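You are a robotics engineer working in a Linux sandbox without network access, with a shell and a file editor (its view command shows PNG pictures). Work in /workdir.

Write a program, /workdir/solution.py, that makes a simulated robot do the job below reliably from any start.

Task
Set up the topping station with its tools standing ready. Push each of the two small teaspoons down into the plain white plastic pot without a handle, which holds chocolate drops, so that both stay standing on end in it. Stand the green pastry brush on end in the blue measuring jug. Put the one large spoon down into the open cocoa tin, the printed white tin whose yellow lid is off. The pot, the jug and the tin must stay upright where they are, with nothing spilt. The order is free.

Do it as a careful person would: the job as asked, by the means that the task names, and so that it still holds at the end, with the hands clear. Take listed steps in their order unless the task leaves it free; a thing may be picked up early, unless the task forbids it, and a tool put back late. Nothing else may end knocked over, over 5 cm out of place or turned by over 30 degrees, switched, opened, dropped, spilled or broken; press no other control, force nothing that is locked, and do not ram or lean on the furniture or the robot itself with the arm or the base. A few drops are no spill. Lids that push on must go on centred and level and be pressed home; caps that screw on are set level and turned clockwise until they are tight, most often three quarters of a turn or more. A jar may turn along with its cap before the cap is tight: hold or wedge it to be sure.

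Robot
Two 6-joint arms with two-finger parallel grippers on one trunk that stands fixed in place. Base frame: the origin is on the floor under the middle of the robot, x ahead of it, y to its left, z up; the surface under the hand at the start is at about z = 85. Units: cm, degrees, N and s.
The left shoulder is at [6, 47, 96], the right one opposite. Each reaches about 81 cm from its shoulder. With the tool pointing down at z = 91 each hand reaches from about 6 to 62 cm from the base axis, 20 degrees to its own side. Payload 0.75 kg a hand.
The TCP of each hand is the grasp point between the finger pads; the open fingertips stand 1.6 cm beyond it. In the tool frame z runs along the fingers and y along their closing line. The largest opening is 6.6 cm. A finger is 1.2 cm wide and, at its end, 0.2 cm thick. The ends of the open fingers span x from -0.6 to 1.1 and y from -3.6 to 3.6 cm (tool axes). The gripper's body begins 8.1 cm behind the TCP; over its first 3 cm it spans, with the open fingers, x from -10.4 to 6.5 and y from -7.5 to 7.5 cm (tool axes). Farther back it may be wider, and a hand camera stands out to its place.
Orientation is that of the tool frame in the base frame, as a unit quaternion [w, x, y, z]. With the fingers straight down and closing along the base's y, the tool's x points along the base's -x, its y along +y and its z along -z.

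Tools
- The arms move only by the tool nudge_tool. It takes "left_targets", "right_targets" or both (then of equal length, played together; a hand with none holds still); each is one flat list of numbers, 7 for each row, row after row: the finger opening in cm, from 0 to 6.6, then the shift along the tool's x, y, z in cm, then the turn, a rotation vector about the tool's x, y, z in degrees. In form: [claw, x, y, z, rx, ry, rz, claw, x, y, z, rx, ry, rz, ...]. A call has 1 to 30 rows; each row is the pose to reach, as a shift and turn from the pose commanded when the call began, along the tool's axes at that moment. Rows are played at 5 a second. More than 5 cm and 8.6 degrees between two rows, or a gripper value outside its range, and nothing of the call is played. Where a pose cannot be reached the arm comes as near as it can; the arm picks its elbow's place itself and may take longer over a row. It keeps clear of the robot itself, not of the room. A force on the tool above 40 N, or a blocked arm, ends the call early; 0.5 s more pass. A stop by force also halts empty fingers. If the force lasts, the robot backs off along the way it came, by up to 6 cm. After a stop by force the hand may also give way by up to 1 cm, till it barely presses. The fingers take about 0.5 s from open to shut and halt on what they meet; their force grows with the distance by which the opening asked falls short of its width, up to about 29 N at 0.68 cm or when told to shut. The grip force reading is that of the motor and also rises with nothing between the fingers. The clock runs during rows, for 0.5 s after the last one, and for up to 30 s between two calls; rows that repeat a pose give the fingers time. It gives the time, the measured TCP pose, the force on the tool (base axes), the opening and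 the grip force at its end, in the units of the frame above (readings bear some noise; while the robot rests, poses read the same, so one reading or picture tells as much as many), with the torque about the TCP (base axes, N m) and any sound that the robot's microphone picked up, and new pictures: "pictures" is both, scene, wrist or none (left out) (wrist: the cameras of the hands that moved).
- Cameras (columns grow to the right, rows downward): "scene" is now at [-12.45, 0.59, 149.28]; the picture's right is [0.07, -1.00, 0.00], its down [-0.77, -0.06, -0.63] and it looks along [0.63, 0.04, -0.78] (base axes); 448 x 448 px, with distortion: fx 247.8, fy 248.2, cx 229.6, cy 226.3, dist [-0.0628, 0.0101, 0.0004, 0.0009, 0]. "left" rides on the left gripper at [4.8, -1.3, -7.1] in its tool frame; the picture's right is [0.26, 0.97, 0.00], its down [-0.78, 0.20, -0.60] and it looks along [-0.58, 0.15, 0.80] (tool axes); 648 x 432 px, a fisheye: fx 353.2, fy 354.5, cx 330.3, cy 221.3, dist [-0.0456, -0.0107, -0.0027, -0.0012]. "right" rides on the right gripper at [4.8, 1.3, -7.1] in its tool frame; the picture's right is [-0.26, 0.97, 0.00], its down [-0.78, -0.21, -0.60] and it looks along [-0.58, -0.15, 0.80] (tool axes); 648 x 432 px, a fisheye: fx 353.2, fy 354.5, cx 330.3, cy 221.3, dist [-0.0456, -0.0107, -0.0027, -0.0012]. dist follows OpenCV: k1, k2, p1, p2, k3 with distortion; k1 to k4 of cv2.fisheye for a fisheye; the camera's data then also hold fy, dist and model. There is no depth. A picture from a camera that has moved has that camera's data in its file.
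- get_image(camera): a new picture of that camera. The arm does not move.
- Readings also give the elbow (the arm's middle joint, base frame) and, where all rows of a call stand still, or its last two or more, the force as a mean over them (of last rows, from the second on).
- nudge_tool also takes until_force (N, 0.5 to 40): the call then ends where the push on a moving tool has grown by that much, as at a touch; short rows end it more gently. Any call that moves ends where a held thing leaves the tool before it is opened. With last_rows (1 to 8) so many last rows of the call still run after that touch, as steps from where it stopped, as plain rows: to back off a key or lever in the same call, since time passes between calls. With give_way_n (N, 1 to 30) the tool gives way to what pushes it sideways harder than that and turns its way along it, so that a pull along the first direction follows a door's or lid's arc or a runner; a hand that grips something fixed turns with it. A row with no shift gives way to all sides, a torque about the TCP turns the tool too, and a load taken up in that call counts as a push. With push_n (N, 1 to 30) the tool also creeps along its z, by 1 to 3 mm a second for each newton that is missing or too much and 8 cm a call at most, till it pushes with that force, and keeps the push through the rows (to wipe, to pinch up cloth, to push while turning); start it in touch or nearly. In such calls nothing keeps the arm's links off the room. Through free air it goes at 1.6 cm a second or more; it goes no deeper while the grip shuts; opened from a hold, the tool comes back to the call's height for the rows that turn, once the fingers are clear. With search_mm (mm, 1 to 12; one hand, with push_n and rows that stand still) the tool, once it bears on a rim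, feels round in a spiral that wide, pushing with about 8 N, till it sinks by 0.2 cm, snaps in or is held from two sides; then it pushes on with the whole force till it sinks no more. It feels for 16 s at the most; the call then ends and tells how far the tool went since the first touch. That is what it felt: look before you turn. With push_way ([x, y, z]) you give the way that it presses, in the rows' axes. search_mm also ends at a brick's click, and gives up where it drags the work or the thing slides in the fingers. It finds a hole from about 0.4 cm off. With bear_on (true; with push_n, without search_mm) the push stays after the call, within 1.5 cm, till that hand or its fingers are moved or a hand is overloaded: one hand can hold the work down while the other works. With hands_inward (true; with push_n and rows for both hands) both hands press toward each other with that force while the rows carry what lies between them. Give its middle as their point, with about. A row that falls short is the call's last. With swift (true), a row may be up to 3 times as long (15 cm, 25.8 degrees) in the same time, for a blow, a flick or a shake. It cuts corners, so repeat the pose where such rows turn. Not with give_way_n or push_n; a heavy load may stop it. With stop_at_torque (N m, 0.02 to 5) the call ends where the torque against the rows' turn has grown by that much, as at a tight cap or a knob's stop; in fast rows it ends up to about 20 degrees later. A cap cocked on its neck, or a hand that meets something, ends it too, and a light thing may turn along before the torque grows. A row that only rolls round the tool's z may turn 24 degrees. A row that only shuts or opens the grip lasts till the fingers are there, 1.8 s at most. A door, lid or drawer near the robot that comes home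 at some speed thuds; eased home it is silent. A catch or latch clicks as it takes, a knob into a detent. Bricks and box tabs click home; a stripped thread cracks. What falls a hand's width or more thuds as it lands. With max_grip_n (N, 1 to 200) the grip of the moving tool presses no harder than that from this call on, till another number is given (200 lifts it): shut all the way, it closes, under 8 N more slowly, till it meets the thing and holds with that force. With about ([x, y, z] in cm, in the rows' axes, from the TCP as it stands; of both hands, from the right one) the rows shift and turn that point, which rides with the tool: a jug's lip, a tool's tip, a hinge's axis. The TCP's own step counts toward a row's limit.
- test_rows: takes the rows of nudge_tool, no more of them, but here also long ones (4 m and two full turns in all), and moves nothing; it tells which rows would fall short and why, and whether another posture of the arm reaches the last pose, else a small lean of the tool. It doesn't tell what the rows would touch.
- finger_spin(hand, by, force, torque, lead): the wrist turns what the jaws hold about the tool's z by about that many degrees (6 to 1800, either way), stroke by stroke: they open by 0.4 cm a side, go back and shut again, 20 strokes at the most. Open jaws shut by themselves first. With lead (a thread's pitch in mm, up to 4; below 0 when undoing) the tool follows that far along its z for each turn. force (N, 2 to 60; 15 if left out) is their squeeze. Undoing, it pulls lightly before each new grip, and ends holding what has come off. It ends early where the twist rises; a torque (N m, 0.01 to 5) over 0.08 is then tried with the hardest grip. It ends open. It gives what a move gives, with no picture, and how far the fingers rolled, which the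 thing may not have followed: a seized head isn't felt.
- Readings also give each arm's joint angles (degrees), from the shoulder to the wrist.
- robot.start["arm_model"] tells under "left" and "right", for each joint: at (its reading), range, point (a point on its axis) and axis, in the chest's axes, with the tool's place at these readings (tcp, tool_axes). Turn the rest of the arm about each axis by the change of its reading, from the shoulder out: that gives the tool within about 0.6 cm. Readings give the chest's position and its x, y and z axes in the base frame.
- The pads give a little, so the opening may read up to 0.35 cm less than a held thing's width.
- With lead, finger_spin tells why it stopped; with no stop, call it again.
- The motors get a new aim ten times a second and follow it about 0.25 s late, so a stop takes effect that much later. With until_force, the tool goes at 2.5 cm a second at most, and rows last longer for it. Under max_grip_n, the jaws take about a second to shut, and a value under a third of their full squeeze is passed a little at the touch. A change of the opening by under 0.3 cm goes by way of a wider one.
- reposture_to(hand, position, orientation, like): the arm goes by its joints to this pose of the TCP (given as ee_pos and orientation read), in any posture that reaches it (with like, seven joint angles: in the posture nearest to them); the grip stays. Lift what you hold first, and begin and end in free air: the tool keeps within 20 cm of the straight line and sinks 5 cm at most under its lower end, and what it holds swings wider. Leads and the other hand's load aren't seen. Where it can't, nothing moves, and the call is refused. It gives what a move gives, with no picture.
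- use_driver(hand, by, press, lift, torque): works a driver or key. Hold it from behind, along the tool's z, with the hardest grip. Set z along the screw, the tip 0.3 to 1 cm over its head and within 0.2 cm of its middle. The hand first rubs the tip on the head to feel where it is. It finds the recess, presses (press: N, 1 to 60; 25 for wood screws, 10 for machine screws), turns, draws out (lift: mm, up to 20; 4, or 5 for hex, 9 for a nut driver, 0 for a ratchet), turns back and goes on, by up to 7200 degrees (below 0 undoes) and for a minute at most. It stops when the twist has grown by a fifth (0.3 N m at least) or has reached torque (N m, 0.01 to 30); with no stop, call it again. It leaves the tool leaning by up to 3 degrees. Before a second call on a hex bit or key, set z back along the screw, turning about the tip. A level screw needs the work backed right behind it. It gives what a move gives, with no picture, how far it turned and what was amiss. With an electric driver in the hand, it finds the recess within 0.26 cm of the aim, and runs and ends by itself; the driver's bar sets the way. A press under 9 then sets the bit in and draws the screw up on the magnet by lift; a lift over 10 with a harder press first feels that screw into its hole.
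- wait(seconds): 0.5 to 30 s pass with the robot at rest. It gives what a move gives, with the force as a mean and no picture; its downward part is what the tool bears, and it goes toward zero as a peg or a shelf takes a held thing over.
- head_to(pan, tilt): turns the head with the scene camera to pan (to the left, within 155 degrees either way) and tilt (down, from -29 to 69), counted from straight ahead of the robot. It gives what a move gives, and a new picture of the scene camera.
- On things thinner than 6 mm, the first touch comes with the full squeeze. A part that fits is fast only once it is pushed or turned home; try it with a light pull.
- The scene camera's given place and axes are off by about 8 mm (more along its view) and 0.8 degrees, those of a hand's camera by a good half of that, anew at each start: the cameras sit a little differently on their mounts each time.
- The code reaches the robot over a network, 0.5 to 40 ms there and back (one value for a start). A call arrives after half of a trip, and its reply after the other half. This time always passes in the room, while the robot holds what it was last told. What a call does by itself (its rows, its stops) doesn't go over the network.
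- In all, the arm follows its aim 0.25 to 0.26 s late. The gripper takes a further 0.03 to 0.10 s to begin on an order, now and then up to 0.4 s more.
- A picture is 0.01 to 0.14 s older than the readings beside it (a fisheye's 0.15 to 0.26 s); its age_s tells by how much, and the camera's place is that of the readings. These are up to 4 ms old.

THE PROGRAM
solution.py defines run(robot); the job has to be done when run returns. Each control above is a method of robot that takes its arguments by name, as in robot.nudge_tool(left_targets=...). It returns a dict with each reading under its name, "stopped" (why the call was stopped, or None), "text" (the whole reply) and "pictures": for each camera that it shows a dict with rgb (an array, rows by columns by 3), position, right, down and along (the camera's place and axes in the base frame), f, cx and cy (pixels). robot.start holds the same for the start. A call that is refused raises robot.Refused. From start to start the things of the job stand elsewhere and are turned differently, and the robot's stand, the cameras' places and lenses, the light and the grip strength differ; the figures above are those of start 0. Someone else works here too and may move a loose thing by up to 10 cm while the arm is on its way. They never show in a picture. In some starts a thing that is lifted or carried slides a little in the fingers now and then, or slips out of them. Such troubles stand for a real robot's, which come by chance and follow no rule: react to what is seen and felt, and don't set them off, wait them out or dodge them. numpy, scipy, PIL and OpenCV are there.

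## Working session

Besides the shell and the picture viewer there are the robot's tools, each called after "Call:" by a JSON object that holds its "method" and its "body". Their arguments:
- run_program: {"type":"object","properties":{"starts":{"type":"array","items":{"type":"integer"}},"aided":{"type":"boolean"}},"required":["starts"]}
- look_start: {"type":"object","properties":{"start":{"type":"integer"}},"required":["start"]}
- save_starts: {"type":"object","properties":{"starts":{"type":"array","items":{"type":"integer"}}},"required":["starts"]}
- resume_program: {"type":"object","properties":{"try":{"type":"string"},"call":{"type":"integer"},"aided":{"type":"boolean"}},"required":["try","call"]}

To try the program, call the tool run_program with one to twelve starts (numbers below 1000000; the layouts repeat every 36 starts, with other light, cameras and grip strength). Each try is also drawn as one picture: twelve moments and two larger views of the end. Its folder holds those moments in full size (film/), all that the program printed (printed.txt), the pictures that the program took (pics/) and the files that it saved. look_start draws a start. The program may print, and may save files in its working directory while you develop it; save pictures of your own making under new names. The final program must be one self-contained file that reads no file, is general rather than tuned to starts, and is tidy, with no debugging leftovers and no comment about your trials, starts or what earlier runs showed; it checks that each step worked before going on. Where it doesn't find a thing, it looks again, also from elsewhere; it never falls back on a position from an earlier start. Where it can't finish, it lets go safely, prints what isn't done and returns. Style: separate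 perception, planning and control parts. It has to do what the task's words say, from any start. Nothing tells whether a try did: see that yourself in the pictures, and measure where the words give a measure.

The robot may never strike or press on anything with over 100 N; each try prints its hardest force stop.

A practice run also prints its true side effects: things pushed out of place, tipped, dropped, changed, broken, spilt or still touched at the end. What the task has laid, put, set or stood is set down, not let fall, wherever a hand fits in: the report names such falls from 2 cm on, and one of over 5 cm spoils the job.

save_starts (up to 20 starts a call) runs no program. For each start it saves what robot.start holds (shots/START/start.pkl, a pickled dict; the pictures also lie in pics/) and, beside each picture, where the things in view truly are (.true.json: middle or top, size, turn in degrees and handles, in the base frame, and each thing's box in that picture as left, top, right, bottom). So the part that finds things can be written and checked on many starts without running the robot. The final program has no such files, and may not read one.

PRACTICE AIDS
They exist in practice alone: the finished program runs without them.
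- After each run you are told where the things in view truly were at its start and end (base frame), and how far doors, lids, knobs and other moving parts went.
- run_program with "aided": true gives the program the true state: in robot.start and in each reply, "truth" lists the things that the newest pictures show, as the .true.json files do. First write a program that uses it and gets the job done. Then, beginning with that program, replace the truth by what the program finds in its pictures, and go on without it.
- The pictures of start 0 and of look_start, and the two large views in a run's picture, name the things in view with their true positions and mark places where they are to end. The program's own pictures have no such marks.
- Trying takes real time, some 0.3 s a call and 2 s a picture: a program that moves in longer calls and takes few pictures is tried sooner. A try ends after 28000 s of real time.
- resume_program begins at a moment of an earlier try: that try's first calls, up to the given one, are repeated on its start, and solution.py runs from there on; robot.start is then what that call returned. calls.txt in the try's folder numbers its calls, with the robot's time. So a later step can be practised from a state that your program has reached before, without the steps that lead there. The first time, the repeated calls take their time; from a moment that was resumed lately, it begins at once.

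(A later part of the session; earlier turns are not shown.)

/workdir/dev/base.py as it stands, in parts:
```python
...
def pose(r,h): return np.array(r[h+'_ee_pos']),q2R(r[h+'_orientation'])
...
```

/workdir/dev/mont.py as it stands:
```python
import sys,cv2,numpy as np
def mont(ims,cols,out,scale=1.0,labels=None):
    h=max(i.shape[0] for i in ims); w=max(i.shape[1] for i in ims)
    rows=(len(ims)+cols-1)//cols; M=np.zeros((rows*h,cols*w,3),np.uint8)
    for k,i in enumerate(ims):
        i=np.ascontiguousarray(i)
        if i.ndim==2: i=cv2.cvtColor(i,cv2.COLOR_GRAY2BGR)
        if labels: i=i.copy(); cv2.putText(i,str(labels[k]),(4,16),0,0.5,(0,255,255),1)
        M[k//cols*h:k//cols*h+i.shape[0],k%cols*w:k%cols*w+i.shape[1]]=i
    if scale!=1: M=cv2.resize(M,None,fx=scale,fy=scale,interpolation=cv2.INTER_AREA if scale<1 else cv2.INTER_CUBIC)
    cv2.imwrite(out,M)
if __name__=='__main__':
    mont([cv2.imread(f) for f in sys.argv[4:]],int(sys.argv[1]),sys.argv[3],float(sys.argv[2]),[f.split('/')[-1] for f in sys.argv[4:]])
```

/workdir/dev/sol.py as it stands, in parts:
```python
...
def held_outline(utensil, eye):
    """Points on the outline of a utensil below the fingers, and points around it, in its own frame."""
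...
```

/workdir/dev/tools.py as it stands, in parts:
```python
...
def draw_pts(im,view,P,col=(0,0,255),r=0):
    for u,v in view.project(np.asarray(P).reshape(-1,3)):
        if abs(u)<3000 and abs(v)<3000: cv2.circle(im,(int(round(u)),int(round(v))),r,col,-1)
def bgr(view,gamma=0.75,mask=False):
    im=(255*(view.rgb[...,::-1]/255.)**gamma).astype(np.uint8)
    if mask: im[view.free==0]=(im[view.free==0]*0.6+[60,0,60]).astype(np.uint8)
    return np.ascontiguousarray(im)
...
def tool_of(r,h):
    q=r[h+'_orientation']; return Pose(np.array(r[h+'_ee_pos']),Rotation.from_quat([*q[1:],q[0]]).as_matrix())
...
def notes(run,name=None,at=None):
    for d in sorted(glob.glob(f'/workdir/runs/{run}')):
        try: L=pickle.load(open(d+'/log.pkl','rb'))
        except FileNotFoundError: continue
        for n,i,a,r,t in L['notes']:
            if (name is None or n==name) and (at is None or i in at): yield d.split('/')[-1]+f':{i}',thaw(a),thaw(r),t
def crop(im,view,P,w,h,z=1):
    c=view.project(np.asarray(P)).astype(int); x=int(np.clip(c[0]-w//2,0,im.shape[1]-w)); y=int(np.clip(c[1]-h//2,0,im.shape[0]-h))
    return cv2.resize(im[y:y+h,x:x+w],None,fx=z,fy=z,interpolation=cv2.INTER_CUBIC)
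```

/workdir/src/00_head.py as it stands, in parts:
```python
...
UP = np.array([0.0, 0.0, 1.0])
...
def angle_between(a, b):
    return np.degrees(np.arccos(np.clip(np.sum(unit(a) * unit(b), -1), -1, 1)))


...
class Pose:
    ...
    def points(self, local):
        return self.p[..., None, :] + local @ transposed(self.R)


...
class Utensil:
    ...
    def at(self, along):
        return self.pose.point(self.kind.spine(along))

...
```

```bash
cd /workdir/runs; head -75 010_start27/trace.txt | cut -c1-150
```

```text
[4]  vessels jug0.67[ 57.6 -26.1] tin0.64[66.3 19.8] pot0.52[60.   6.1]
[4]  scene s0.44(49,39,152) b0.43(52,-7,0) t0.42(33,14,-10) t0.31(42,0,-7)
[4]  plan teaspoon left side 1 tilt 27 cost 1.3 
[6]    wrist t0.48(39,-3,-4) t0.37(29,12,-8)
[8]    handle 0.50 [0.3 1.  0. ] 1 z85.0
[20]    handle 0.69 [0.5 0.5 0. ] 1 z84.7
[22]   taken 0.76 hold 1.5
[22]    stand cost 0.3
[27]  MOVED jug0.67[ 54.3 -28.3] tin0.64[62.9 17.6] pot0.46[55.7  4.1]
[27] TROUBLE ('a vessel was moved',)
[28]    stand cost 0.4
[33]    align 0.56
[33]    held 0.62 0.59 off [-2.5 -1.1 -0.9] rot [-4.2 -0.7]
[33]    belief [-2.8 -3.9 20.6] tilt 86 ERR [-0.2  0.   0.4] true tilt 92
[36]    align 0.65
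[36]    held 0.90 0.58 off [-2.4  0.6 -0. ] rot [ -2.5 -13.5]
[36]    belief [-2.9 -1.1 21.4] tilt 76 ERR [-1.6  0.1  0.3] true tilt 88
[38]  MOVED jug0.67[ 54.3 -28.3] tin0.64[62.9 17.6] pot0.48[56.6  4.2]
[38] TROUBLE ('a vessel was moved',)
[39]    stand cost 1.0
[44]    align 0.69
[44]    held 0.75 0.53 off [-0.8 -1.4 -1.1] rot [ 2.1 12.5]
[44]    belief [-2.   0.5 20.5] tilt 77 ERR [ 0.3 -0.2 -0.5] true tilt 79
[46]  MOVED jug0.67[ 54.3 -28.3] tin0.64[62.9 17.6] pot0.51[55.7  4.1]
[46] TROUBLE ('a vessel was moved',)
[47] TROUBLE ('the vessels do not stand still',)
[67]  MOVED jug0.67[ 54.3 -28.3] tin0.64[62.9 17.6] pot0.52[56.6  4.2]
[67]  scene t0.45(46,14,40) b0.43(48,-9,0) s0.40(46,37,151) t0.30(39,-2,-7)
[67]  plan teaspoon left side -1 tilt 33 cost 1.2 
[69]    wrist t0.49(46,14,43) t0.32(47,31,-53)
[71]    handle 0.65 [-1.  -0.4  0. ] -0 z85.0
[83]    handle 0.43 [1.6 2.1 0. ] -3 z84.5
[93]    handle 0.70 [0.1 0.1 0. ] 3 z84.5
[95]   taken 0.12 hold 2.2
[95]    stand cost 0.4
[101]    align 0.60
[101]    held 0.60 0.66 off [-2.  -3.1 -0.6] rot [6.1 7. ]
[101]    belief [-5.  -3.3 21.1] tilt 81 ERR [-0.5 -0.5  0.3] true tilt 95
[103]  MOVED jug0.67[ 54.  -28.7] tin0.64[62.7 17.2] pot0.51[55.5  3.7]
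[103] TROUBLE ('a vessel was moved',)
[104]    stand cost 5.9
[110]    align 0.64
[110]    held 0.52 0.62 off [ 0.4 -2.2 -0.5] rot [-9.3 14. ]
[110]    belief [-3.5 -3.7 21.2] tilt 73 ERR [ 2.1 -0.1  0.5] true tilt 99
[114]    align 0.62
[114]    held 0.64 0.62 off [-1.  -0.8  0.4] rot [ 6.1 -4.1]
[114]    belief [-1.7 -1.9 21.9] tilt 84 ERR [ 1.4 -0.4  0.6] true tilt 108
[135]    align 0.65
[135]    standing 0.52 tilt 76 placed [-1.1 -2.   7.1] true (array([-3.5, -1.9,  7.1]), 112)
[139]  scene b0.42(48,-10,0) s0.41(45,36,151) t0.27(37,-2,-10)
[139]  plan teaspoon left side 1 tilt 33 cost 1.5 
[141]    wrist t0.53(37,-2,-7) t0.22(49,-7,180) t0.19(22,3,-85)
[143]    handle 0.71 [1.4 0.4 0. ] 0 z85.0
[155]    handle 0.81 [0.3 0.4 0. ] 2 z84.8
[156] TROUBLE ('the teaspoon is not in the hand',)
[161]  scene s0.44(46,36,150) b0.43(48,-9,0) t0.32(38,-2,-4)
[161]  plan spoon left side 1 tilt 5 cost 0.1 
[163]    wrist s0.62(47,36,151)
[165]    handle 0.73 [0.2 1.  0. ] 1 z85.0
[176]    handle 0.84 [-0.1  0.4  0. ] 1 z85.0
[178]   taken 0.17 hold 2.3
[178]    stand cost 0.0
[183]    align 0.47
[183]    held 0.45 0.55 off [ 0.4 -3.5 -0.7] rot [6.  9.2]
[183]    belief [-1.3 -2.9 24.7] tilt 79 ERR [-0.2 -0.4  0.9] true tilt 91
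[186]    align 0.49
[186]    held 0.51 0.55 off [ 3.1  0.5 -1.5] rot [-2.2  6.6]
[186]    belief [ 2.3  0.4 24. ] tilt 77 ERR [ 2.1  0.3 -0.6] true tilt 90
[189]    align 0.50
[189]    held 0.48 0.49 off [-2.5 -0.2  0.1] rot [-1.1 -5.8]
[189]    belief [-1.1 -0.2 25.2] tilt 82 ERR [ 0.4 -0.1 -0.6] true tilt 90
[192]    align 0.49
[192]    held 0.56 0.36 off [-0.2 -1.   0.7] rot [ 9. -4.]
[192]    belief [ 0.3  0.1 26.1] tilt 83 ERR [ 0.5 -0.   0.2] true tilt 89
[195]    align 0.48
```

```bash
cd /workdir/runs; grep -B9 -m2 "force on the tool" 010_start35/trace.txt | cut -c1-130; grep -B5 -m1 "force on the tool" 010_start0/trace.txt | cut -c1-130
```

```text
[143]    held 0.50 0.58 off [ 0.5  2.6 -0. ] rot [-13.5   0.8]
[143]    belief [ 2.   3.2 21.5] tilt 77 ERR [ 0.4  1.4 -0.1] true tilt 92
[165]    align 0.60
[165]    standing 0.62 tilt 76 placed [0.8 2.2 7.2] true (array([ 1.8, -1. ,  6.6]), 70)
[170]  scene b0.52(28,-29,-61) s0.31(31,22,-23) t0.21(26,-30,-70) t0.19(84,-63,174)
[170]  plan spoon left side 1 tilt 5 cost 0.1 
[173]    wrist s0.44(32,22,-20) s0.19(21,2,91) t0.16(25,8,92)
[175]    handle 0.53 [0.  0.3 0. ] 0 z85.0
[185]    handle 0.65 [ 0.  -0.2  0. ] 0 z85.0
[186] TROUBLE ('the left arm was stopped: stopped in row 1 (left hand): the force on the tool passed its limit at 51 N (the readin
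[187] TROUBLE ('the left arm was stopped: stopped in row 6 (left hand): the held thing left the tool; the commanded pose is now th
[192]  scene b0.52(29,-29,-60) s0.28(33,23,-14) t0.21(52,-55,30) t0.17(75,-41,-164) t0.16(86,-63,174) t0.16(67,-63,142)
[192]  plan spoon left side -1 tilt 25 cost 0.3 
[194]    wrist s0.45(33,23,-11) t0.28(23,20,97) t0.24(22,38,-85) t0.16(41,19,-38)
[196]    handle 0.70 [ 0.2 -0.2  0. ] 0 z85.0
[206]    handle 0.62 [ 0.  -0.1  0. ] -1 z85.2
[207] TROUBLE ('the left arm was stopped: stopped in row 1 (left hand): the force on the tool passed its limit at 52 N (the readin
[57]  scene t0.45(36,2,24) t0.39(29,4,16) b0.37(24,-22,81) s0.35(28,32,-141) t0.15(88,-56,-163)
[57]  plan spoon left side 1 tilt 5 cost 0.1 
[59]    wrist s0.48(30,33,-140) t0.26(18,26,-84)
[61]    handle 0.84 [ 0.5 -0.5  0. ] -1 z85.0
[72]    handle 0.78 [ 0.1 -0.3  0. ] 1 z85.1
[73] TROUBLE ('the left arm was stopped: stopped in row 1 (left hand): the force on the tool passed its limit at 48 N (the reading
```

```bash
cd /workdir/runs; for d in 010_*; do echo $d $(stat -c %y $d/log.pkl | cut -c12-19) $(stat -c %y $d/pics/000_scene.png | cut -c12-19) $(ls $d/pics/*.png | wc -l); done; cd ../dev; cat > t_log.py <<'EOF'
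from tools import *
# t_log.py run hand from to
L=pickle.load(open(f'/workdir/runs/{sys.argv[1]}/log.pkl','rb'))['log']; h=sys.argv[2]
for i in range(int(sys.argv[3]),int(sys.argv[4])+1):
    n,k,r=L[i]
    if n=='nudge_tool': print(i,len(list(k.values())[0])//7,'claw',list(k.values())[0][0],r[h+'_ee_pos'],r[h+'_opening'],r[h+'_grasp_force'],r[h+'_force'],(r['stopped'] or '')[:50],r.get('sound',''))
EOF
python t_log.py 010_start35 left 182 187; python t_log.py 010_start0 left 69 74;  python t_log.py 010_start27 left 174 178; python t_log.py 010_start27 left 153 157; cat > t1.py <<'EOF'
from tools import *
# all grips: opening after shut and after the lift
for d in sorted(glob.glob('/workdir/runs/010_*')):
    L=pickle.load(open(d+'/log.pkl','rb'))['log']; out=[]; last={}
    for i,(n,k,r) in enumerate(L):
        if n=='nudge_tool':
            h=list(k)[0].split('_')[0]; c=k[h+'_targets'][0]
            if c==0 and last.get(h,1)>0: out.append(f"{i}:{r[h+'_opening']}{'F' if r['stopped'] else ''}>{L[i+1][2].get(h+'_opening')}")
            last[h]=c
    print(d[-7:],' '.join(out))
EOF
python t1.py
```

```text
010_start0 23:42:41 00:00:00 166
010_start27 00:16:26 00:00:00 239
010_start3 23:48:00 00:00:00 142
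010_start35 23:46:55 00:00:00 157
182 2 claw 3.4 [26.05, 24.85, 86.75] 3.41 0.1 [1.2, -0.5, 7.3]  
183 2 claw 3.4 [26.08, 24.84, 86.62] 3.43 1.2 [2.0, -1.1, 20.0]  
184 2 claw 3.4 [26.09, 24.82, 86.61] 3.46 1.5 [-0.7, 0.5, 29.3]  
186 2 claw 0.0 [26.38, 25.32, 86.64] 2.52 0.1 [-0.4, -3.7, -0.8] stopped in row 1 (left hand): the force on the too 
187 14 claw 0.0 [26.54, 25.42, 90.82] 0.0 17.7 [1.0, -0.4, 7.5] stopped in row 6 (left hand): the held thing left  
69 2 claw 3.4 [36.02, 36.94, 86.69] 3.4 0.3 [3.6, -0.7, 11.4]  
70 2 claw 3.4 [36.05, 36.93, 86.68] 3.46 0.9 [1.1, 0.4, 19.8]  
71 2 claw 3.4 [36.08, 36.9, 86.69] 3.51 2.9 [1.5, -0.8, 30.3]  
73 2 claw 0.0 [36.23, 36.91, 86.72] 2.92 0.0 [-5.9, 2.2, -2.9] stopped in row 1 (left hand): the force on the too 
74 14 claw 0.0 [36.5, 36.94, 103.51] 1.12 28.8 [-0.2, 0.9, -10.4]  
174 2 claw 3.4 [52.93, 33.18, 86.67] 3.39 0.1 [6.7, -0.1, 11.8]  
175 2 claw 3.4 [52.95, 33.18, 86.65] 3.4 0.1 [9.8, -2.9, 16.1]  
177 2 claw 0.0 [52.87, 32.59, 86.61] 1.07 33.2 [4.9, -4.4, 15.0]  
178 10 claw 0.0 [52.82, 32.42, 97.43] 0.17 33.2 [-2.0, 0.7, -9.6]  
153 2 claw 3.4 [33.09, -0.75, 86.26] 3.36 0.1 [-2.6, -0.2, 9.3]  
154 2 claw 3.4 [33.08, -0.77, 86.22] 3.3 0.2 [-2.2, -3.1, 14.3]  
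156 2 claw 0.0 [33.01, -1.13, 86.15] 0.0 26.3 [-2.5, -1.1, 11.3]  
157 14 claw 0.0 [33.06, -1.1, 103.78] 0.0 25.7 [-0.9, 1.7, -9.0]  
_start0 52:0.77>0.0 73:2.92F>1.12 94:0.88>0.88 165:0.81>0.81 240:0.65>0.65
start27 21:0.76>0.76 94:0.76>0.12 156:0.0>0.0 177:1.07>0.17 228:0.34>0.11 262:2.05>2.05 326:0.76>0.17 377:0.77>0.77 428:0.13>0.13 478:1.11>0.11 501:0.8>0.8 566:0.87>0.87 675:0.84>0.84 775:0.82>0.82 817:0.72>0.72 857:0.82>0.82 921:0.82>0.82 977:0.85>0.84 1018:0.85>0.85
_start3 20:0.59>0.59 98:0.19>0.17 190:2.28F>0.0 215:2.17>0.0 247:0.53>0.53 278:0.82>0.82 347:0.8>0.8 403:1.04>0.11 442:1.12>1.08 646:2.03>2.03 743:0.72>0.72 774:1.12>1.12 813:1.03>1.03 839:0.4>0.0
start35 22:0.78>0.13 75:0.81>0.78 136:0.81>0.81 186:2.52F>0.0 207:3.3F>1.17 229:2.0>1.95
```

```bash
cd /workdir/dev; rm -f m.png; cat > t1.py <<'EOF'
from tools import *
for d in sorted(glob.glob('/workdir/runs/010_*')):
    L=pickle.load(open(d+'/log.pkl','rb'))['log']; last={}; hist={}
    for i,(n,k,r) in enumerate(L):
        if n=='nudge_tool':
            h=list(k)[0].split('_')[0]; c=k[h+'_targets'][0]
            if c==0 and last.get(h,1)>0: hist[h]=[]
            if c==0:
                o=r[h+'_opening']
                if not hist[h] or abs(hist[h][-1][1]-o)>0.03: hist[h].append((i,o))
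                if r['stopped'] and 'left the tool' in r['stopped']: print(d[-7:],i,hist[h],r[h+'_ee_pos'],'pitch %.0f'%angle_between(tool_of(r,h).R[:,2],-UP),r['stopped'][:18],r['clock'])
            last[h]=c
ims=[];lab=[]
for tag,(pairs,g),(u,sc),T in notes('010_start27','fit_held',(33,36,44,101,183,186)):
    for j,(view,b) in enumerate(pairs):
        im=bgr(view); draw_pts(im,view,u.pose.points(held_outline(u,view.pose.p)[0]),(0,0,255)); draw_pts(im,view,g.at(np.array([0,2,g.kind.length])),(0,255,0),1)
        ims.append(crop(im,view,u.at(10),300,300) if j==0 else crop(im,view,u.at(10),150,150,2)); lab.append(tag[-4:])
mont(ims,6,'m.png',1,lab)
EOF
python t1.py
```

```text
_start0 53 [(52, 0.77), (53, 0.0)] [36.56, -0.6, 91.74] pitch 35 stopped in row 7 ( 89.5
start27 243 [(228, 0.34), (229, 0.11), (243, 0.0)] [48.4, 22.19, 88.9] pitch 15 stopped in row 5 ( 474.6
start27 482 [(478, 1.11), (479, 0.11), (482, 0.0)] [51.89, 12.86, 121.97] pitch 70 stopped in row 30  935.7
_start3 446 [(442, 1.12), (443, 1.08), (446, 0.0)] [39.41, 16.11, 99.43] pitch 8 stopped in row 5 ( 715.9
_start3 817 [(813, 1.03), (817, 0.0)] [39.35, 3.18, 108.88] pitch 36 stopped in row 17  1274.5
start35 187 [(186, 2.52), (187, 0.0)] [26.54, 25.42, 90.82] pitch 6 stopped in row 6 ( 359.0
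```

View /workdir/dev/m.png

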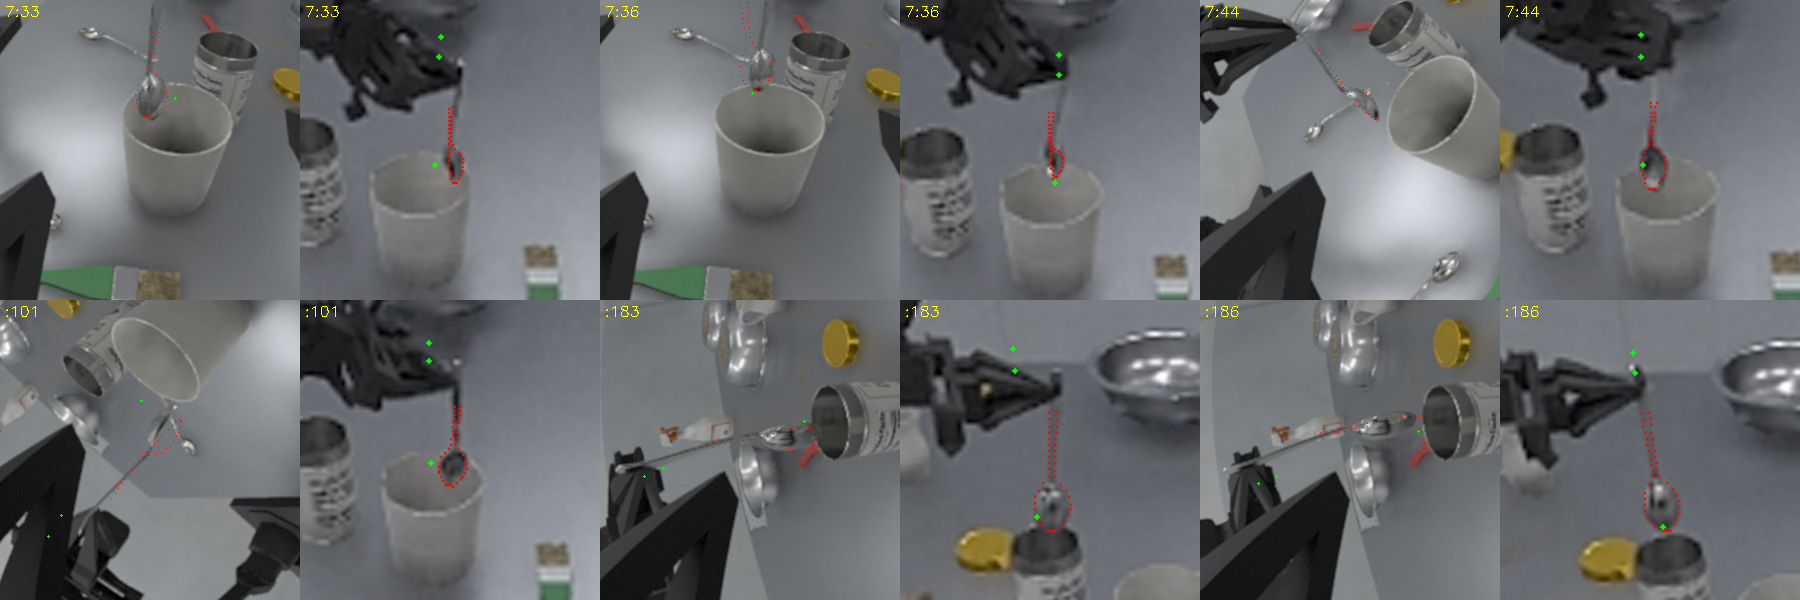

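```bash
cd /workdir; ls; ls src dev runs; wc -l src/*.py
```

```text
dev
pics
runs
shots
solution.py
src
start0
dev:
base.py
build.sh
e1.py
e2.py
e3.py
e4.py
e5.py
e6.py
logger.py
m.png
mont.py
o1.txt
o2.txt
overlay.py
sheet0.png
sheet1.png
sheet2.png
sheet3.png
sol.py
survey.py
survey.txt
t1.py
t_E.py
t_dbg.py
t_log.py
t_plan.py
t_scene.py
tools.py
view.py
x.py

runs:
002_start1
004_start0
005_start0
006_start0
007_start0
008_start22
008_start34
008_start5
008_start8
009_start27
009_start35
010_start0
010_start27
010_start3
010_start35

src:
00_head.py
10_view.py
11_flat.py
12_vessel.py
13_held.py
14_table.py
20_arm.py
21_plan.py
30_control.py
40_job.py
  209 src/00_head.py
  247 src/10_view.py
   98 src/11_flat.py
  117 src/12_vessel.py
   73 src/13_held.py
  111 src/14_table.py
  166 src/20_arm.py
  143 src/21_plan.py
  194 src/30_control.py
  386 src/40_job.py
 1744 total
```

```bash
cd /workdir; cat src/00_head.py src/10_view.py src/11_flat.py
```

```text
"""Sets up the topping station: teaspoons into the pot, brush into the jug, spoon into the tin.

Perception fits outline models of the things to the pictures. Planning chooses a hand, a grasp and
free paths. Control moves the soft arms and checks each step. Units are cm and degrees.
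"""
import copy
import itertools
from dataclasses import dataclass, replace
from functools import cached_property

import cv2
import numpy as np
from scipy.spatial.transform import Rotation

TABLE = 85.0
UP = np.array([0.0, 0.0, 1.0])
HANDS = ("left", "right")


# ======================================================================================
# Geometry
# ======================================================================================

def norm(v):
    return np.linalg.norm(v, axis=-1)


def unit(v):
    v = np.asarray(v, float)
    return v / (norm(v)[..., None] + 1e-12)


def vector(*parts):
    return np.stack(np.broadcast_arrays(*parts), -1).astype(float)


def heading(angle):
    a = np.radians(angle)
    return vector(np.cos(a), np.sin(a), 0.0)


def bearing(v):
    return np.degrees(np.arctan2(v[..., 1], v[..., 0]))


def wrapped(angle):
    return (angle + 180.0) % 360.0 - 180.0


def angle_between(a, b):
    return np.degrees(np.arccos(np.clip(np.sum(unit(a) * unit(b), -1), -1, 1)))


def turn(rotvec):
    """Rotation matrices for rotation vectors."""
    v = np.asarray(rotvec, float)
    return Rotation.from_rotvec(v.reshape(-1, 3), degrees=True).as_matrix().reshape(v.shape + (3,))


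def turn_y(angle):
    return turn(vector(0.0, angle, 0.0))


def turn_z(angle):
    return turn(vector(0.0, 0.0, angle))


def rotvec_of(matrix):
    return Rotation.from_matrix(matrix).as_rotvec(degrees=True)


def transposed(matrix):
    return np.swapaxes(matrix, -1, -2)


def rotated(matrix, v):
    return np.einsum("...ij,...j->...i", matrix, v)


def grid(*axes):
    """All combinations of the given values, one to a row."""
    return np.stack(np.meshgrid(*axes, indexing="ij"), -1).reshape(-1, len(axes)).astype(float)


def steps(half, step):
    n = int(round(half / step))
    return np.arange(-n, n + 1) * step


@dataclass(eq=False)
class Pose:
    """A place p and axes R; both may carry leading batch dimensions."""
    p: np.ndarray
    R: np.ndarray

    def __matmul__(self, other):
        return Pose(self.p + rotated(self.R, other.p), self.R @ other.R)

    def __getitem__(self, index):
        return Pose(self.p[index], self.R[index])

    def inverse(self):
        return Pose(-rotated(transposed(self.R), self.p), transposed(self.R))

    def shifted(self, shift):
        p = self.p + shift
        return Pose(p, np.broadcast_to(self.R, p.shape + (3,)))

    def point(self, local):
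        return self.p + rotated(self.R, np.asarray(local, float))

    def points(self, local):
        return self.p[..., None, :] + local @ transposed(self.R)


# ======================================================================================
# The things of the job
# ======================================================================================

@dataclass(frozen=True)
class VesselKind:
    name: str
    foot_radius: float
    rim_radius: float
    height: float
    floor: float


@dataclass(frozen=True)
class UtensilKind:
    """Its frame has the origin under the handle's end, x towards the head and z up as it lies."""
    name: str
    profile: tuple      # rows of distance from the handle's end, half width, height; five round the end
    thickness: float
    outlined: float     # how much of the length shows as an outline on the table
    head: float         # where the widest part is
    hold: float         # where the fingers take it for standing it up
    tilts: tuple        # how far the fingers may lean towards the head as they take it
    vessel: VesselKind

    @property
    def length(self):
        return self.profile[-1][0]

    def half_width(self, along):
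        return np.interp(along, *np.array(self.profile).T[[0, 1]])

    def height(self, along):
        return np.interp(along, *np.array(self.profile).T[[0, 2]])

    def spine(self, along):
        return vector(along, 0.0, self.height(along))


SPOON_PROFILE = np.array([
    (0.0, 0.0, 0.15), (0.03, 0.16, 0.15), (0.12, 0.3, 0.15), (0.26, 0.41, 0.15), (0.45, 0.45, 0.15),
    (2.0, 0.41, 0.33), (5.0, 0.3, 0.75), (7.0, 0.22, 1.05), (8.6, 0.19, 1.25),
    (9.4, 0.25, 1.15), (9.9, 0.8, 1.05), (10.6, 1.27, 1.05), (11.5, 1.43, 1.1), (12.5, 1.25, 1.15),
    (13.4, 0.8, 1.2), (14.0, 0.2, 1.25)])
BRUSH_PROFILE = (
    (0.0, 0.0, 0.55), (0.01, 0.3, 0.55), (0.04, 0.55, 0.55), (0.15, 0.72, 0.55), (0.45, 0.8, 0.55),
    (7.3, 0.68, 0.55), (12.0, 1.75, 0.55), (21.0, 1.75, 0.55))

POT = VesselKind("pot", 4.4, 5.3, 11.0, 0.4)
TIN = VesselKind("tin", 3.75, 3.75, 12.5, 0.4)
JUG = VesselKind("jug", 4.7, 5.6, 14.4, 0.4)
VESSELS = (JUG, TIN, POT)

TEASPOON = UtensilKind("teaspoon", tuple(map(tuple, SPOON_PROFILE)), 0.16, 14.0, 11.6, 2.0, (15, 21, 27, 33), POT)
SPOON = UtensilKind("spoon", tuple(map(tuple, SPOON_PROFILE * 1.35)), 0.22, 18.9, 15.7, 2.8, (-4, 5, 15, 25), TIN)
BRUSH = UtensilKind("brush", BRUSH_PROFILE, 1.1, 14.2, 12.0, 2.2, (-4, 5, 14, 22), JUG)


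@dataclass(eq=False)
class Vessel:
    kind: VesselKind
    foot: np.ndarray
    score: float = 0.0
    handle_bearings: tuple = ()     # the ways in which the jug's handle may point
    holds: tuple = ()               # the utensils that stand in it, relative to its foot

    @property
    def mouth(self):
        return self.foot + UP * self.kind.height


@dataclass(eq=False)
class Utensil:
    kind: UtensilKind
    pose: Pose
    score: float = 0.0

    @property
    def yaw(self):
        return float(bearing(self.pose.R[:, 0]))

    @property
    def middle(self):
        return self.at(self.kind.length / 2)

    @property
    def tip(self):
        return self.at(self.kind.length)

    def at(self, along):
        return self.pose.point(self.kind.spine(along))

    def spine(self, count=12):
        return self.at(np.linspace(0, self.kind.length, count))


# ======================================================================================
# Perception: pictures, edges and outline fitting
# ======================================================================================

class Edges:
    """Thin edges, 0 to 1, for each pixel and each of a few directions of the edge's normal.

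    'any' tells how busy the picture is at each pixel, whatever the direction.
    """
    BINS = 8

    def __init__(self, maps, busy):
        self.maps = maps
        self.any = busy
        self._wider = {}

    @classmethod
    def of(cls, image, blur, faint):
        normals = heading(np.arange(cls.BINS) * 180 / cls.BINS)[:, :2].astype(np.float32)

        def slopes(picture):
            gy, gx = np.gradient(picture.reshape(picture.shape[:2] + (-1,)), axis=(0, 1))
            xx, xy, yy = (gx * gx).mean(-1), (gx * gy).mean(-1), (gy * gy).mean(-1)
            return np.sqrt(np.maximum([xx * c * c + 2 * xy * c * s + yy * s * s for c, s in normals], 0))

        sharp = cv2.GaussianBlur(image, (0, 0), blur)
        plain = slopes(sharp)
        across = np.minimum(plain, slopes(sharp - cv2.GaussianBlur(sharp, (0, 0), 3 * blur)))
        noise = np.percentile(across.max(0), 35)
        strength = np.maximum(across - 0.6 * np.roll(across, cls.BINS // 2, 0) - noise, 0)
        strength /= strength + faint + 1.5 * noise
        maps = []
        for normal, slope, edge in zip(normals, plain, strength):
            ahead, behind = (cv2.warpAffine(slope, np.c_[np.eye(2), way * normal], slope.shape[::-1])
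                             for way in (1, -1))
            thin = edge * (slope >= np.maximum(ahead, behind))
            maps.append(np.minimum(cv2.GaussianBlur(thin, (0, 0), 0.9 * blur) * 2.3 * blur, 1))
        busy = np.maximum(across.max(0) - 1.5 * noise, 0)
        return cls(np.dstack(maps).astype(np.float32), busy / (busy + faint + 1.5 * noise))

    def wider(self, radius):
        """The same edges spread by some pixels, for a coarse search."""
        radius = int(round(radius))
        if radius < 1:
            return self
        if radius not in self._wider:
            disc = cv2.getStructuringElement(cv2.MORPH_ELLIPSE, (2 * radius + 1, 2 * radius + 1))
            self._wider[radius] = Edges(cv2.GaussianBlur(cv2.dilate(self.maps, disc), (0, 0), radius / 2), self.any)
        return self._wider[radius]


class View:
    """A picture with its camera, and the mask of the pixels that show the room."""

    def __init__(self, picture, zoom=1):
        self.rgb = cv2.resize(np.asarray(picture["rgb"], np.uint8), None, fx=zoom, fy=zoom,
                              interpolation=cv2.INTER_CUBIC)
        axes = np.array([picture["right"], picture["down"], picture["along"]], float).T
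        self.pose = Pose(np.array(picture["position"], float), Rotation.from_matrix(axes).as_matrix())
        self.focal = zoom * np.array([picture["f"], picture.get("fy", picture["f"])])
        self.centre = zoom * (np.array([picture["cx"], picture["cy"]]) + 0.5) - 0.5
        self.dist = list(picture.get("dist", ())) + [0.0] * 5
        self.fisheye = picture.get("model") == "fisheye"
        self.blur = 0.6 + 0.4 * zoom
        self.free = np.zeros(self.rgb.shape[:2], np.uint8)
        self.free[3:-3, 3:-3] = 1
        if self.fisheye:
            v, u = np.indices(self.free.shape)
            self.free[np.hypot(u - self.centre[0], v - self.centre[1]) > 0.95 * self.focal[0]] = 0

    def project(self, points):
        local = (points - self.pose.p) @ self.pose.R
        x, y, z = local[..., 0], local[..., 1], local[..., 2]
        k = self.dist
        if self.fisheye:
            r = np.hypot(x, y) + 1e-9
            t = np.minimum(np.arctan2(r, z), 1.3)
            s = t * t
            gain = t * (1 + s * (k[0] + s * (k[1] + s * (k[2] + s * k[3])))) / r
            u, v = x * gain, y * gain
        else:
            z = np.maximum(z, 1.0)
            x, y = x / z, y / z
            s = np.minimum(x * x + y * y, 3.0)
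            gain = 1 + s * (k[0] + s * (k[1] + s * k[4]))
            u = x * gain + 2 * k[2] * x * y + k[3] * (s + 2 * x * x)
            v = y * gain + 2 * k[3] * x * y + k[2] * (s + 2 * y * y)
        return np.stack([u, v], -1) * self.focal + self.centre

    def pixels(self, points):
        """Row and column indices of points; what is outside lands on the masked border."""
        return self.indices(self.project(points))

    def indices(self, uv):
        rows, columns = self.free.shape
        return (np.clip(uv[..., 1] + 0.5, 0, rows - 1).astype(np.int32),
                np.clip(uv[..., 0] + 0.5, 0, columns - 1).astype(np.int32))

    def scale_at(self, point):
        """Pixels to the centimetre."""
        return self.focal[0] / norm(point - self.pose.p)

    def hide(self, points, margin):
        """Masks the convex outline of the points, and some pixels around it."""
        hull = cv2.convexHull(np.clip(self.project(points), -4000, 4000).astype(np.int32))
        cv2.fillConvexPoly(self.free, hull, 0)
        cv2.polylines(self.free, [hull], True, 0, 2 * int(margin) + 1)

    def hide_balls(self, centres, radii, margin):
        for centre, radius in zip(centres, radii):
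            if (centre - self.pose.p) @ self.pose.R[:, 2] > 5:
                size = int((radius + margin) * self.scale_at(centre))
                cv2.circle(self.free, self.project(centre).astype(int), size, 0, -1)

    def copy(self):
        twin = copy.copy(self)
        twin.free = self.free.copy()
        return twin

    @cached_property
    def light(self):
        """Log brightness of the colours, with the colour cast taken out."""
        light = np.log(self.rgb.astype(np.float32) + 12.0)
        shown = light[self.free > 0][::7]
        return light - np.median(shown - shown.mean(-1, keepdims=True), 0)

    @cached_property
    def grey(self):
        return cv2.GaussianBlur(self.light.mean(-1), (0, 0), self.blur)

    @cached_property
    def green(self):
        r, g, b = cv2.split(cv2.GaussianBlur(self.light, (0, 0), self.blur))
        return np.clip((g - np.maximum(r, b) - 0.06) / 0.36, 0, 1)

    @cached_property
    def blue(self):
        r, g, b = cv2.split(cv2.GaussianBlur(self.light, (0, 0), self.blur))
        return np.clip((b - r - 0.2) / 0.3, 0, 1) * (b > g)

    @cached_property
    def warm(self):
        return np.clip(cv2.GaussianBlur(self.light[..., 0] - self.light[..., 2], (0, 0), 1.5 * self.blur), -0.2, 0.2)

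    @cached_property
    def coloured(self):
        return np.clip((np.ptp(cv2.GaussianBlur(self.light, (0, 0), self.blur), axis=-1) - 0.2) / 0.15, 0, 1)

    @cached_property
    def edges(self):
        return Edges.of(self.light, self.blur, 0.006)

    @cached_property
    def green_edges(self):
        return Edges.of(self.green, self.blur, 0.025)

    def mean_at(self, image, points):
        """Mean of an image over the unmasked points of each row."""
        return self.mean_over(image, self.pixels(points))

    def mean_over(self, image, pixels):
        seen = self.free[pixels]
        return (image[pixels] * seen).sum(-1) / (seen.sum(-1) + 1e-3)

    def support(self, edges, points, tangents):
        """How well edges follow each row of outline points, and how much of it is in view."""
        uv = self.project(points)
        way = self.project(points + 0.1 * tangents) - uv
        bins = np.round(np.arctan2(way[..., 0], -way[..., 1]) * Edges.BINS / np.pi).astype(np.int32)
        rows, columns = self.indices(uv)
        seen = self.free[rows, columns]
        total = (edges.maps[rows, columns, bins % Edges.BINS] * seen).sum(-1)
        return total / (seen.sum(-1) + 0.05 * seen.shape[-1]), seen.mean(-1)


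def scores_of(score, tries):
    return np.concatenate([score(tries[i:i + 2000]) for i in range(0, len(tries), 2000)])


def climb(score, start, spans, rounds=5):
    """Maximises a score by ever finer grids around the best try. Returns it with its score."""
    spans = np.array(spans, float)
    ticks = (0, -1, 1) if np.count_nonzero(spans) > 3 else (0, -0.5, 0.5, -1, 1)
    pattern = grid(*[ticks if span else (0,) for span in spans]) * spans
    best = np.array(start, float)
    for n in range(rounds):
        tries = best + pattern * 0.62 ** n
        scores = score(tries)
        best = tries[np.argmax(scores)]
    return best, float(scores.max())


def peaks(tries, scores, apart, count):
    """The best tries whose places lie apart."""
    found = []
    scores = scores.copy()
    while len(found) < count and np.isfinite(scores.max()):
        found.append(tries[np.argmax(scores)])
        scores[norm(tries[:, :2] - found[-1][:2]) < apart] = -np.inf
    return found


# ======================================================================================
# Perception: the hand's own fingers
# ======================================================================================

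FULL_OPENING = 6.6
FINGERTIP_Z = 1.6
FINGERTIP_X = (-0.25, 0.75)


def finger_body(side, opening):
    """Points on the edges of one finger, in the tool frame."""
    tip = grid(FINGERTIP_X, (0.0, 0.25), (FINGERTIP_Z,))
    waist = grid((-2.2, 2.3), (0.3, 2.4), (-3.2,))
    root = grid((-3.0, 3.0), (0.5, 3.3), (-6.0,))
    t = np.linspace(0, 1, 6)[:, None, None]
    points = np.concatenate([tip + (waist - tip) * t, waist + (root - waist) * t]).reshape(-1, 3)
    return (points + [0, opening / 2, 0]) * [1, side, 1]


def camera_mount_error(view, tool):
    """The true place of a hand's camera less its given one, in tool axes, from the open fingers."""
    camera = tool.inverse().point(view.pose.p)
    t = np.linspace(0.1, 1, 8)[:, None]
    outline, outward = [], []
    for side in (-1, 1):
        far = side * camera[1] < 0
        corners = np.array([(-2.0, 0.9 if far else 0.42), (-1.0, 0.0), (0.0, 0.0),
                            (-0.36 if far else -0.45, 1.5)]) + [FINGERTIP_X[1], FULL_OPENING / 2]
        for a, b in zip(corners, corners[1:]):
            outline.append((a + (b - a) * t) * [1, side])
            outward.append(np.tile(unit([b[1] - a[1], a[0] - b[0]]) * [1, side], (len(t), 1)))
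    outline = np.c_[np.concatenate(outline), np.full(6 * len(t), FINGERTIP_Z)]
    outward = np.c_[np.concatenate(outward), np.zeros(6 * len(t))]

    def contrast(shifts, gap):
        outside, inside = (view.grey[view.pixels(tool.point(outline + way * outward - shifts[:, None]))]
                           for way in (gap, -gap))
        return np.clip(outside - inside, -0.3, 0.6).mean(-1)

    tries = grid(*[steps(1.2, 0.12)] * 3)
    best = tries[np.argmax(scores_of(lambda s: contrast(s, 0.15), tries))]
    best, score = climb(lambda s: contrast(s, 0.06), best, (0.15, 0.15, 0.2))
    return best if score > 0.2 else None


# ======================================================================================
# Perception: utensils lying on the table
# ======================================================================================

def flat_outline(kind, close=False):
    """Outline points with tangents, and points around them where the table must be bare.

    With 'close', only the handle's end is taken, as seen from just above it.
    """
    end, count, gap = (0.45 * kind.length, 9, 0.7) if close else (kind.outlined, 28, 1.1)
    half = np.r_[np.array(kind.profile)[1:5, 0], np.linspace(0.9, end - 0.15, count)]
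    along, side = np.r_[half[::-1], 0, half], np.r_[-np.ones_like(half), 0, np.ones_like(half)]
    points = vector(along, side * kind.half_width(along), kind.height(along))
    tangents = unit(np.gradient(points, axis=0))
    along = np.linspace(0, end, count // 2 + 2)
    beyond = grid(gap * np.array([0.7, 1.1, 1.5]), (-0.3, 0.3), (0,))
    around = [vector(along, side * (kind.half_width(along) + gap), kind.height(along)) for side in (-1, 1)]
    around += [kind.spine(0) - beyond]
    if not close:
        across = np.outer((-0.6, -0.2, 0.2, 0.6), (0, 1, 0))
        points = np.concatenate([points, kind.spine(end) + across * kind.half_width(end)])
        tangents = np.concatenate([tangents, np.tile((0, -1, 0), (4, 1))])
        around += [kind.spine(end) + beyond]
    return points, tangents, np.concatenate(around)


def flat_poses(tries, pivot):
    """Poses from rows of x, y, yaw and height, which place the point 'pivot' cm from the handle's end."""
    R = turn_z(tries[:, 2])
    return Pose(vector(tries[:, 0], tries[:, 1], tries[:, 3]) - pivot * R[:, :, 0], R)


def flat_score(view, kind, pivot, spread=0.0, close=False):
    edges = (view.green_edges if kind is BRUSH else view.edges).wider(spread)
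    points, tangents, around = flat_outline(kind, close)
    middle = points[::4] * [1, 0, 1]

    def score(tries):
        poses = flat_poses(tries, pivot)
        outline, ways = poses.points(points), tangents @ transposed(poses.R)
        facing = np.sign(np.sum((ways @ turn_z(-90)) * (view.pose.p - outline), -1))
        outline[..., 2] -= 0.45 * kind.thickness * facing
        support, seen = view.support(edges, outline, ways)
        if kind is not BRUSH:
            support -= 0.6 * view.mean_at(view.coloured, poses.points(middle))
        return support - view.mean_at(edges.any, poses.points(around)) - 2 * np.maximum((0.3 if close else 0.7) - seen, 0)
    return score


def find_utensils(view, kinds, area):
    """All likely utensils of the given kinds with the head on the area's points, the best first."""
    if BRUSH in kinds:
        evidence = view.green
    else:
        evidence = view.edges.any * (1 - cv2.dilate(view.coloured, np.ones((7, 7))))

    def ring(radius):
        at = view.pixels(area[:, None] + UP + radius * heading(np.arange(0, 360, 30)))
        return (evidence[at] * view.free[at]).mean(-1)

    blob = (ring(0.5) + ring(1.1)) / 2 - ring(3.2)
    seeds = peaks(area[blob > 0.1], blob[blob > 0.1], 2.5, 16) if (blob > 0.1).any() else []
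    found = []
    for seed, kind in itertools.product(seeds, kinds):
        tries = grid(steps(1.0, 0.5), steps(1.0, 0.5), np.arange(0, 360, 4), (TABLE,)) + [*seed[:2], 0, 0]
        coarse = flat_score(view, kind, kind.head, 0.25 * view.scale_at(seed))
        best = tries[np.argmax(scores_of(coarse, tries))]
        best[:2] -= heading(best[2])[:2] * (kind.head - kind.outlined / 2)
        best, score = climb(flat_score(view, kind, kind.outlined / 2), best, (0.5, 0.5, 3, 0), 6)
        found.append(Utensil(kind, flat_poses(best[None], kind.outlined / 2)[0], score))
    distinct = []
    for one in sorted(found, key=lambda u: -u.score):
        if one.score > 0.15 and not any(overlap(one, other) for other in distinct):
            distinct.append(one)
    return distinct


def overlap(one, other):
    return np.mean(norm(one.spine()[:, None] - other.spine(30)).min(1) < 1.5) > 0.3


def refit_handle(view, guess, pivot, reach):
    """Fits the handle of a lying utensil in a close view, within 'reach' cm of a guess."""
    kind = guess.kind
    start = np.array([*guess.at(pivot)[:2], guess.yaw, guess.pose.p[2]])
    step = reach / 12

    def scoring(spread):
        score = flat_score(view, kind, pivot, spread * view.scale_at(guess.at(pivot)), close=True)
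        return lambda rows: score(rows) - 0.03 * (norm(rows[:, :2] - start[:2]) / reach) ** 2

    coarse, fine = scoring(0.6 * step), scoring(0.04)
    tries = start + grid(steps(reach, step), steps(reach, step), steps(9, 3), (0,))
    starts = [climb(coarse, best, (step, step, 2, 0), 3)[0] for best in peaks(tries, scores_of(coarse, tries), 2 * step, 4)]
    best, score = max((climb(fine, best, (step, step, 1.5, 0)) for best in starts), key=lambda fit: fit[1])
    return Utensil(kind, flat_poses(best[None], pivot)[0], score)
```

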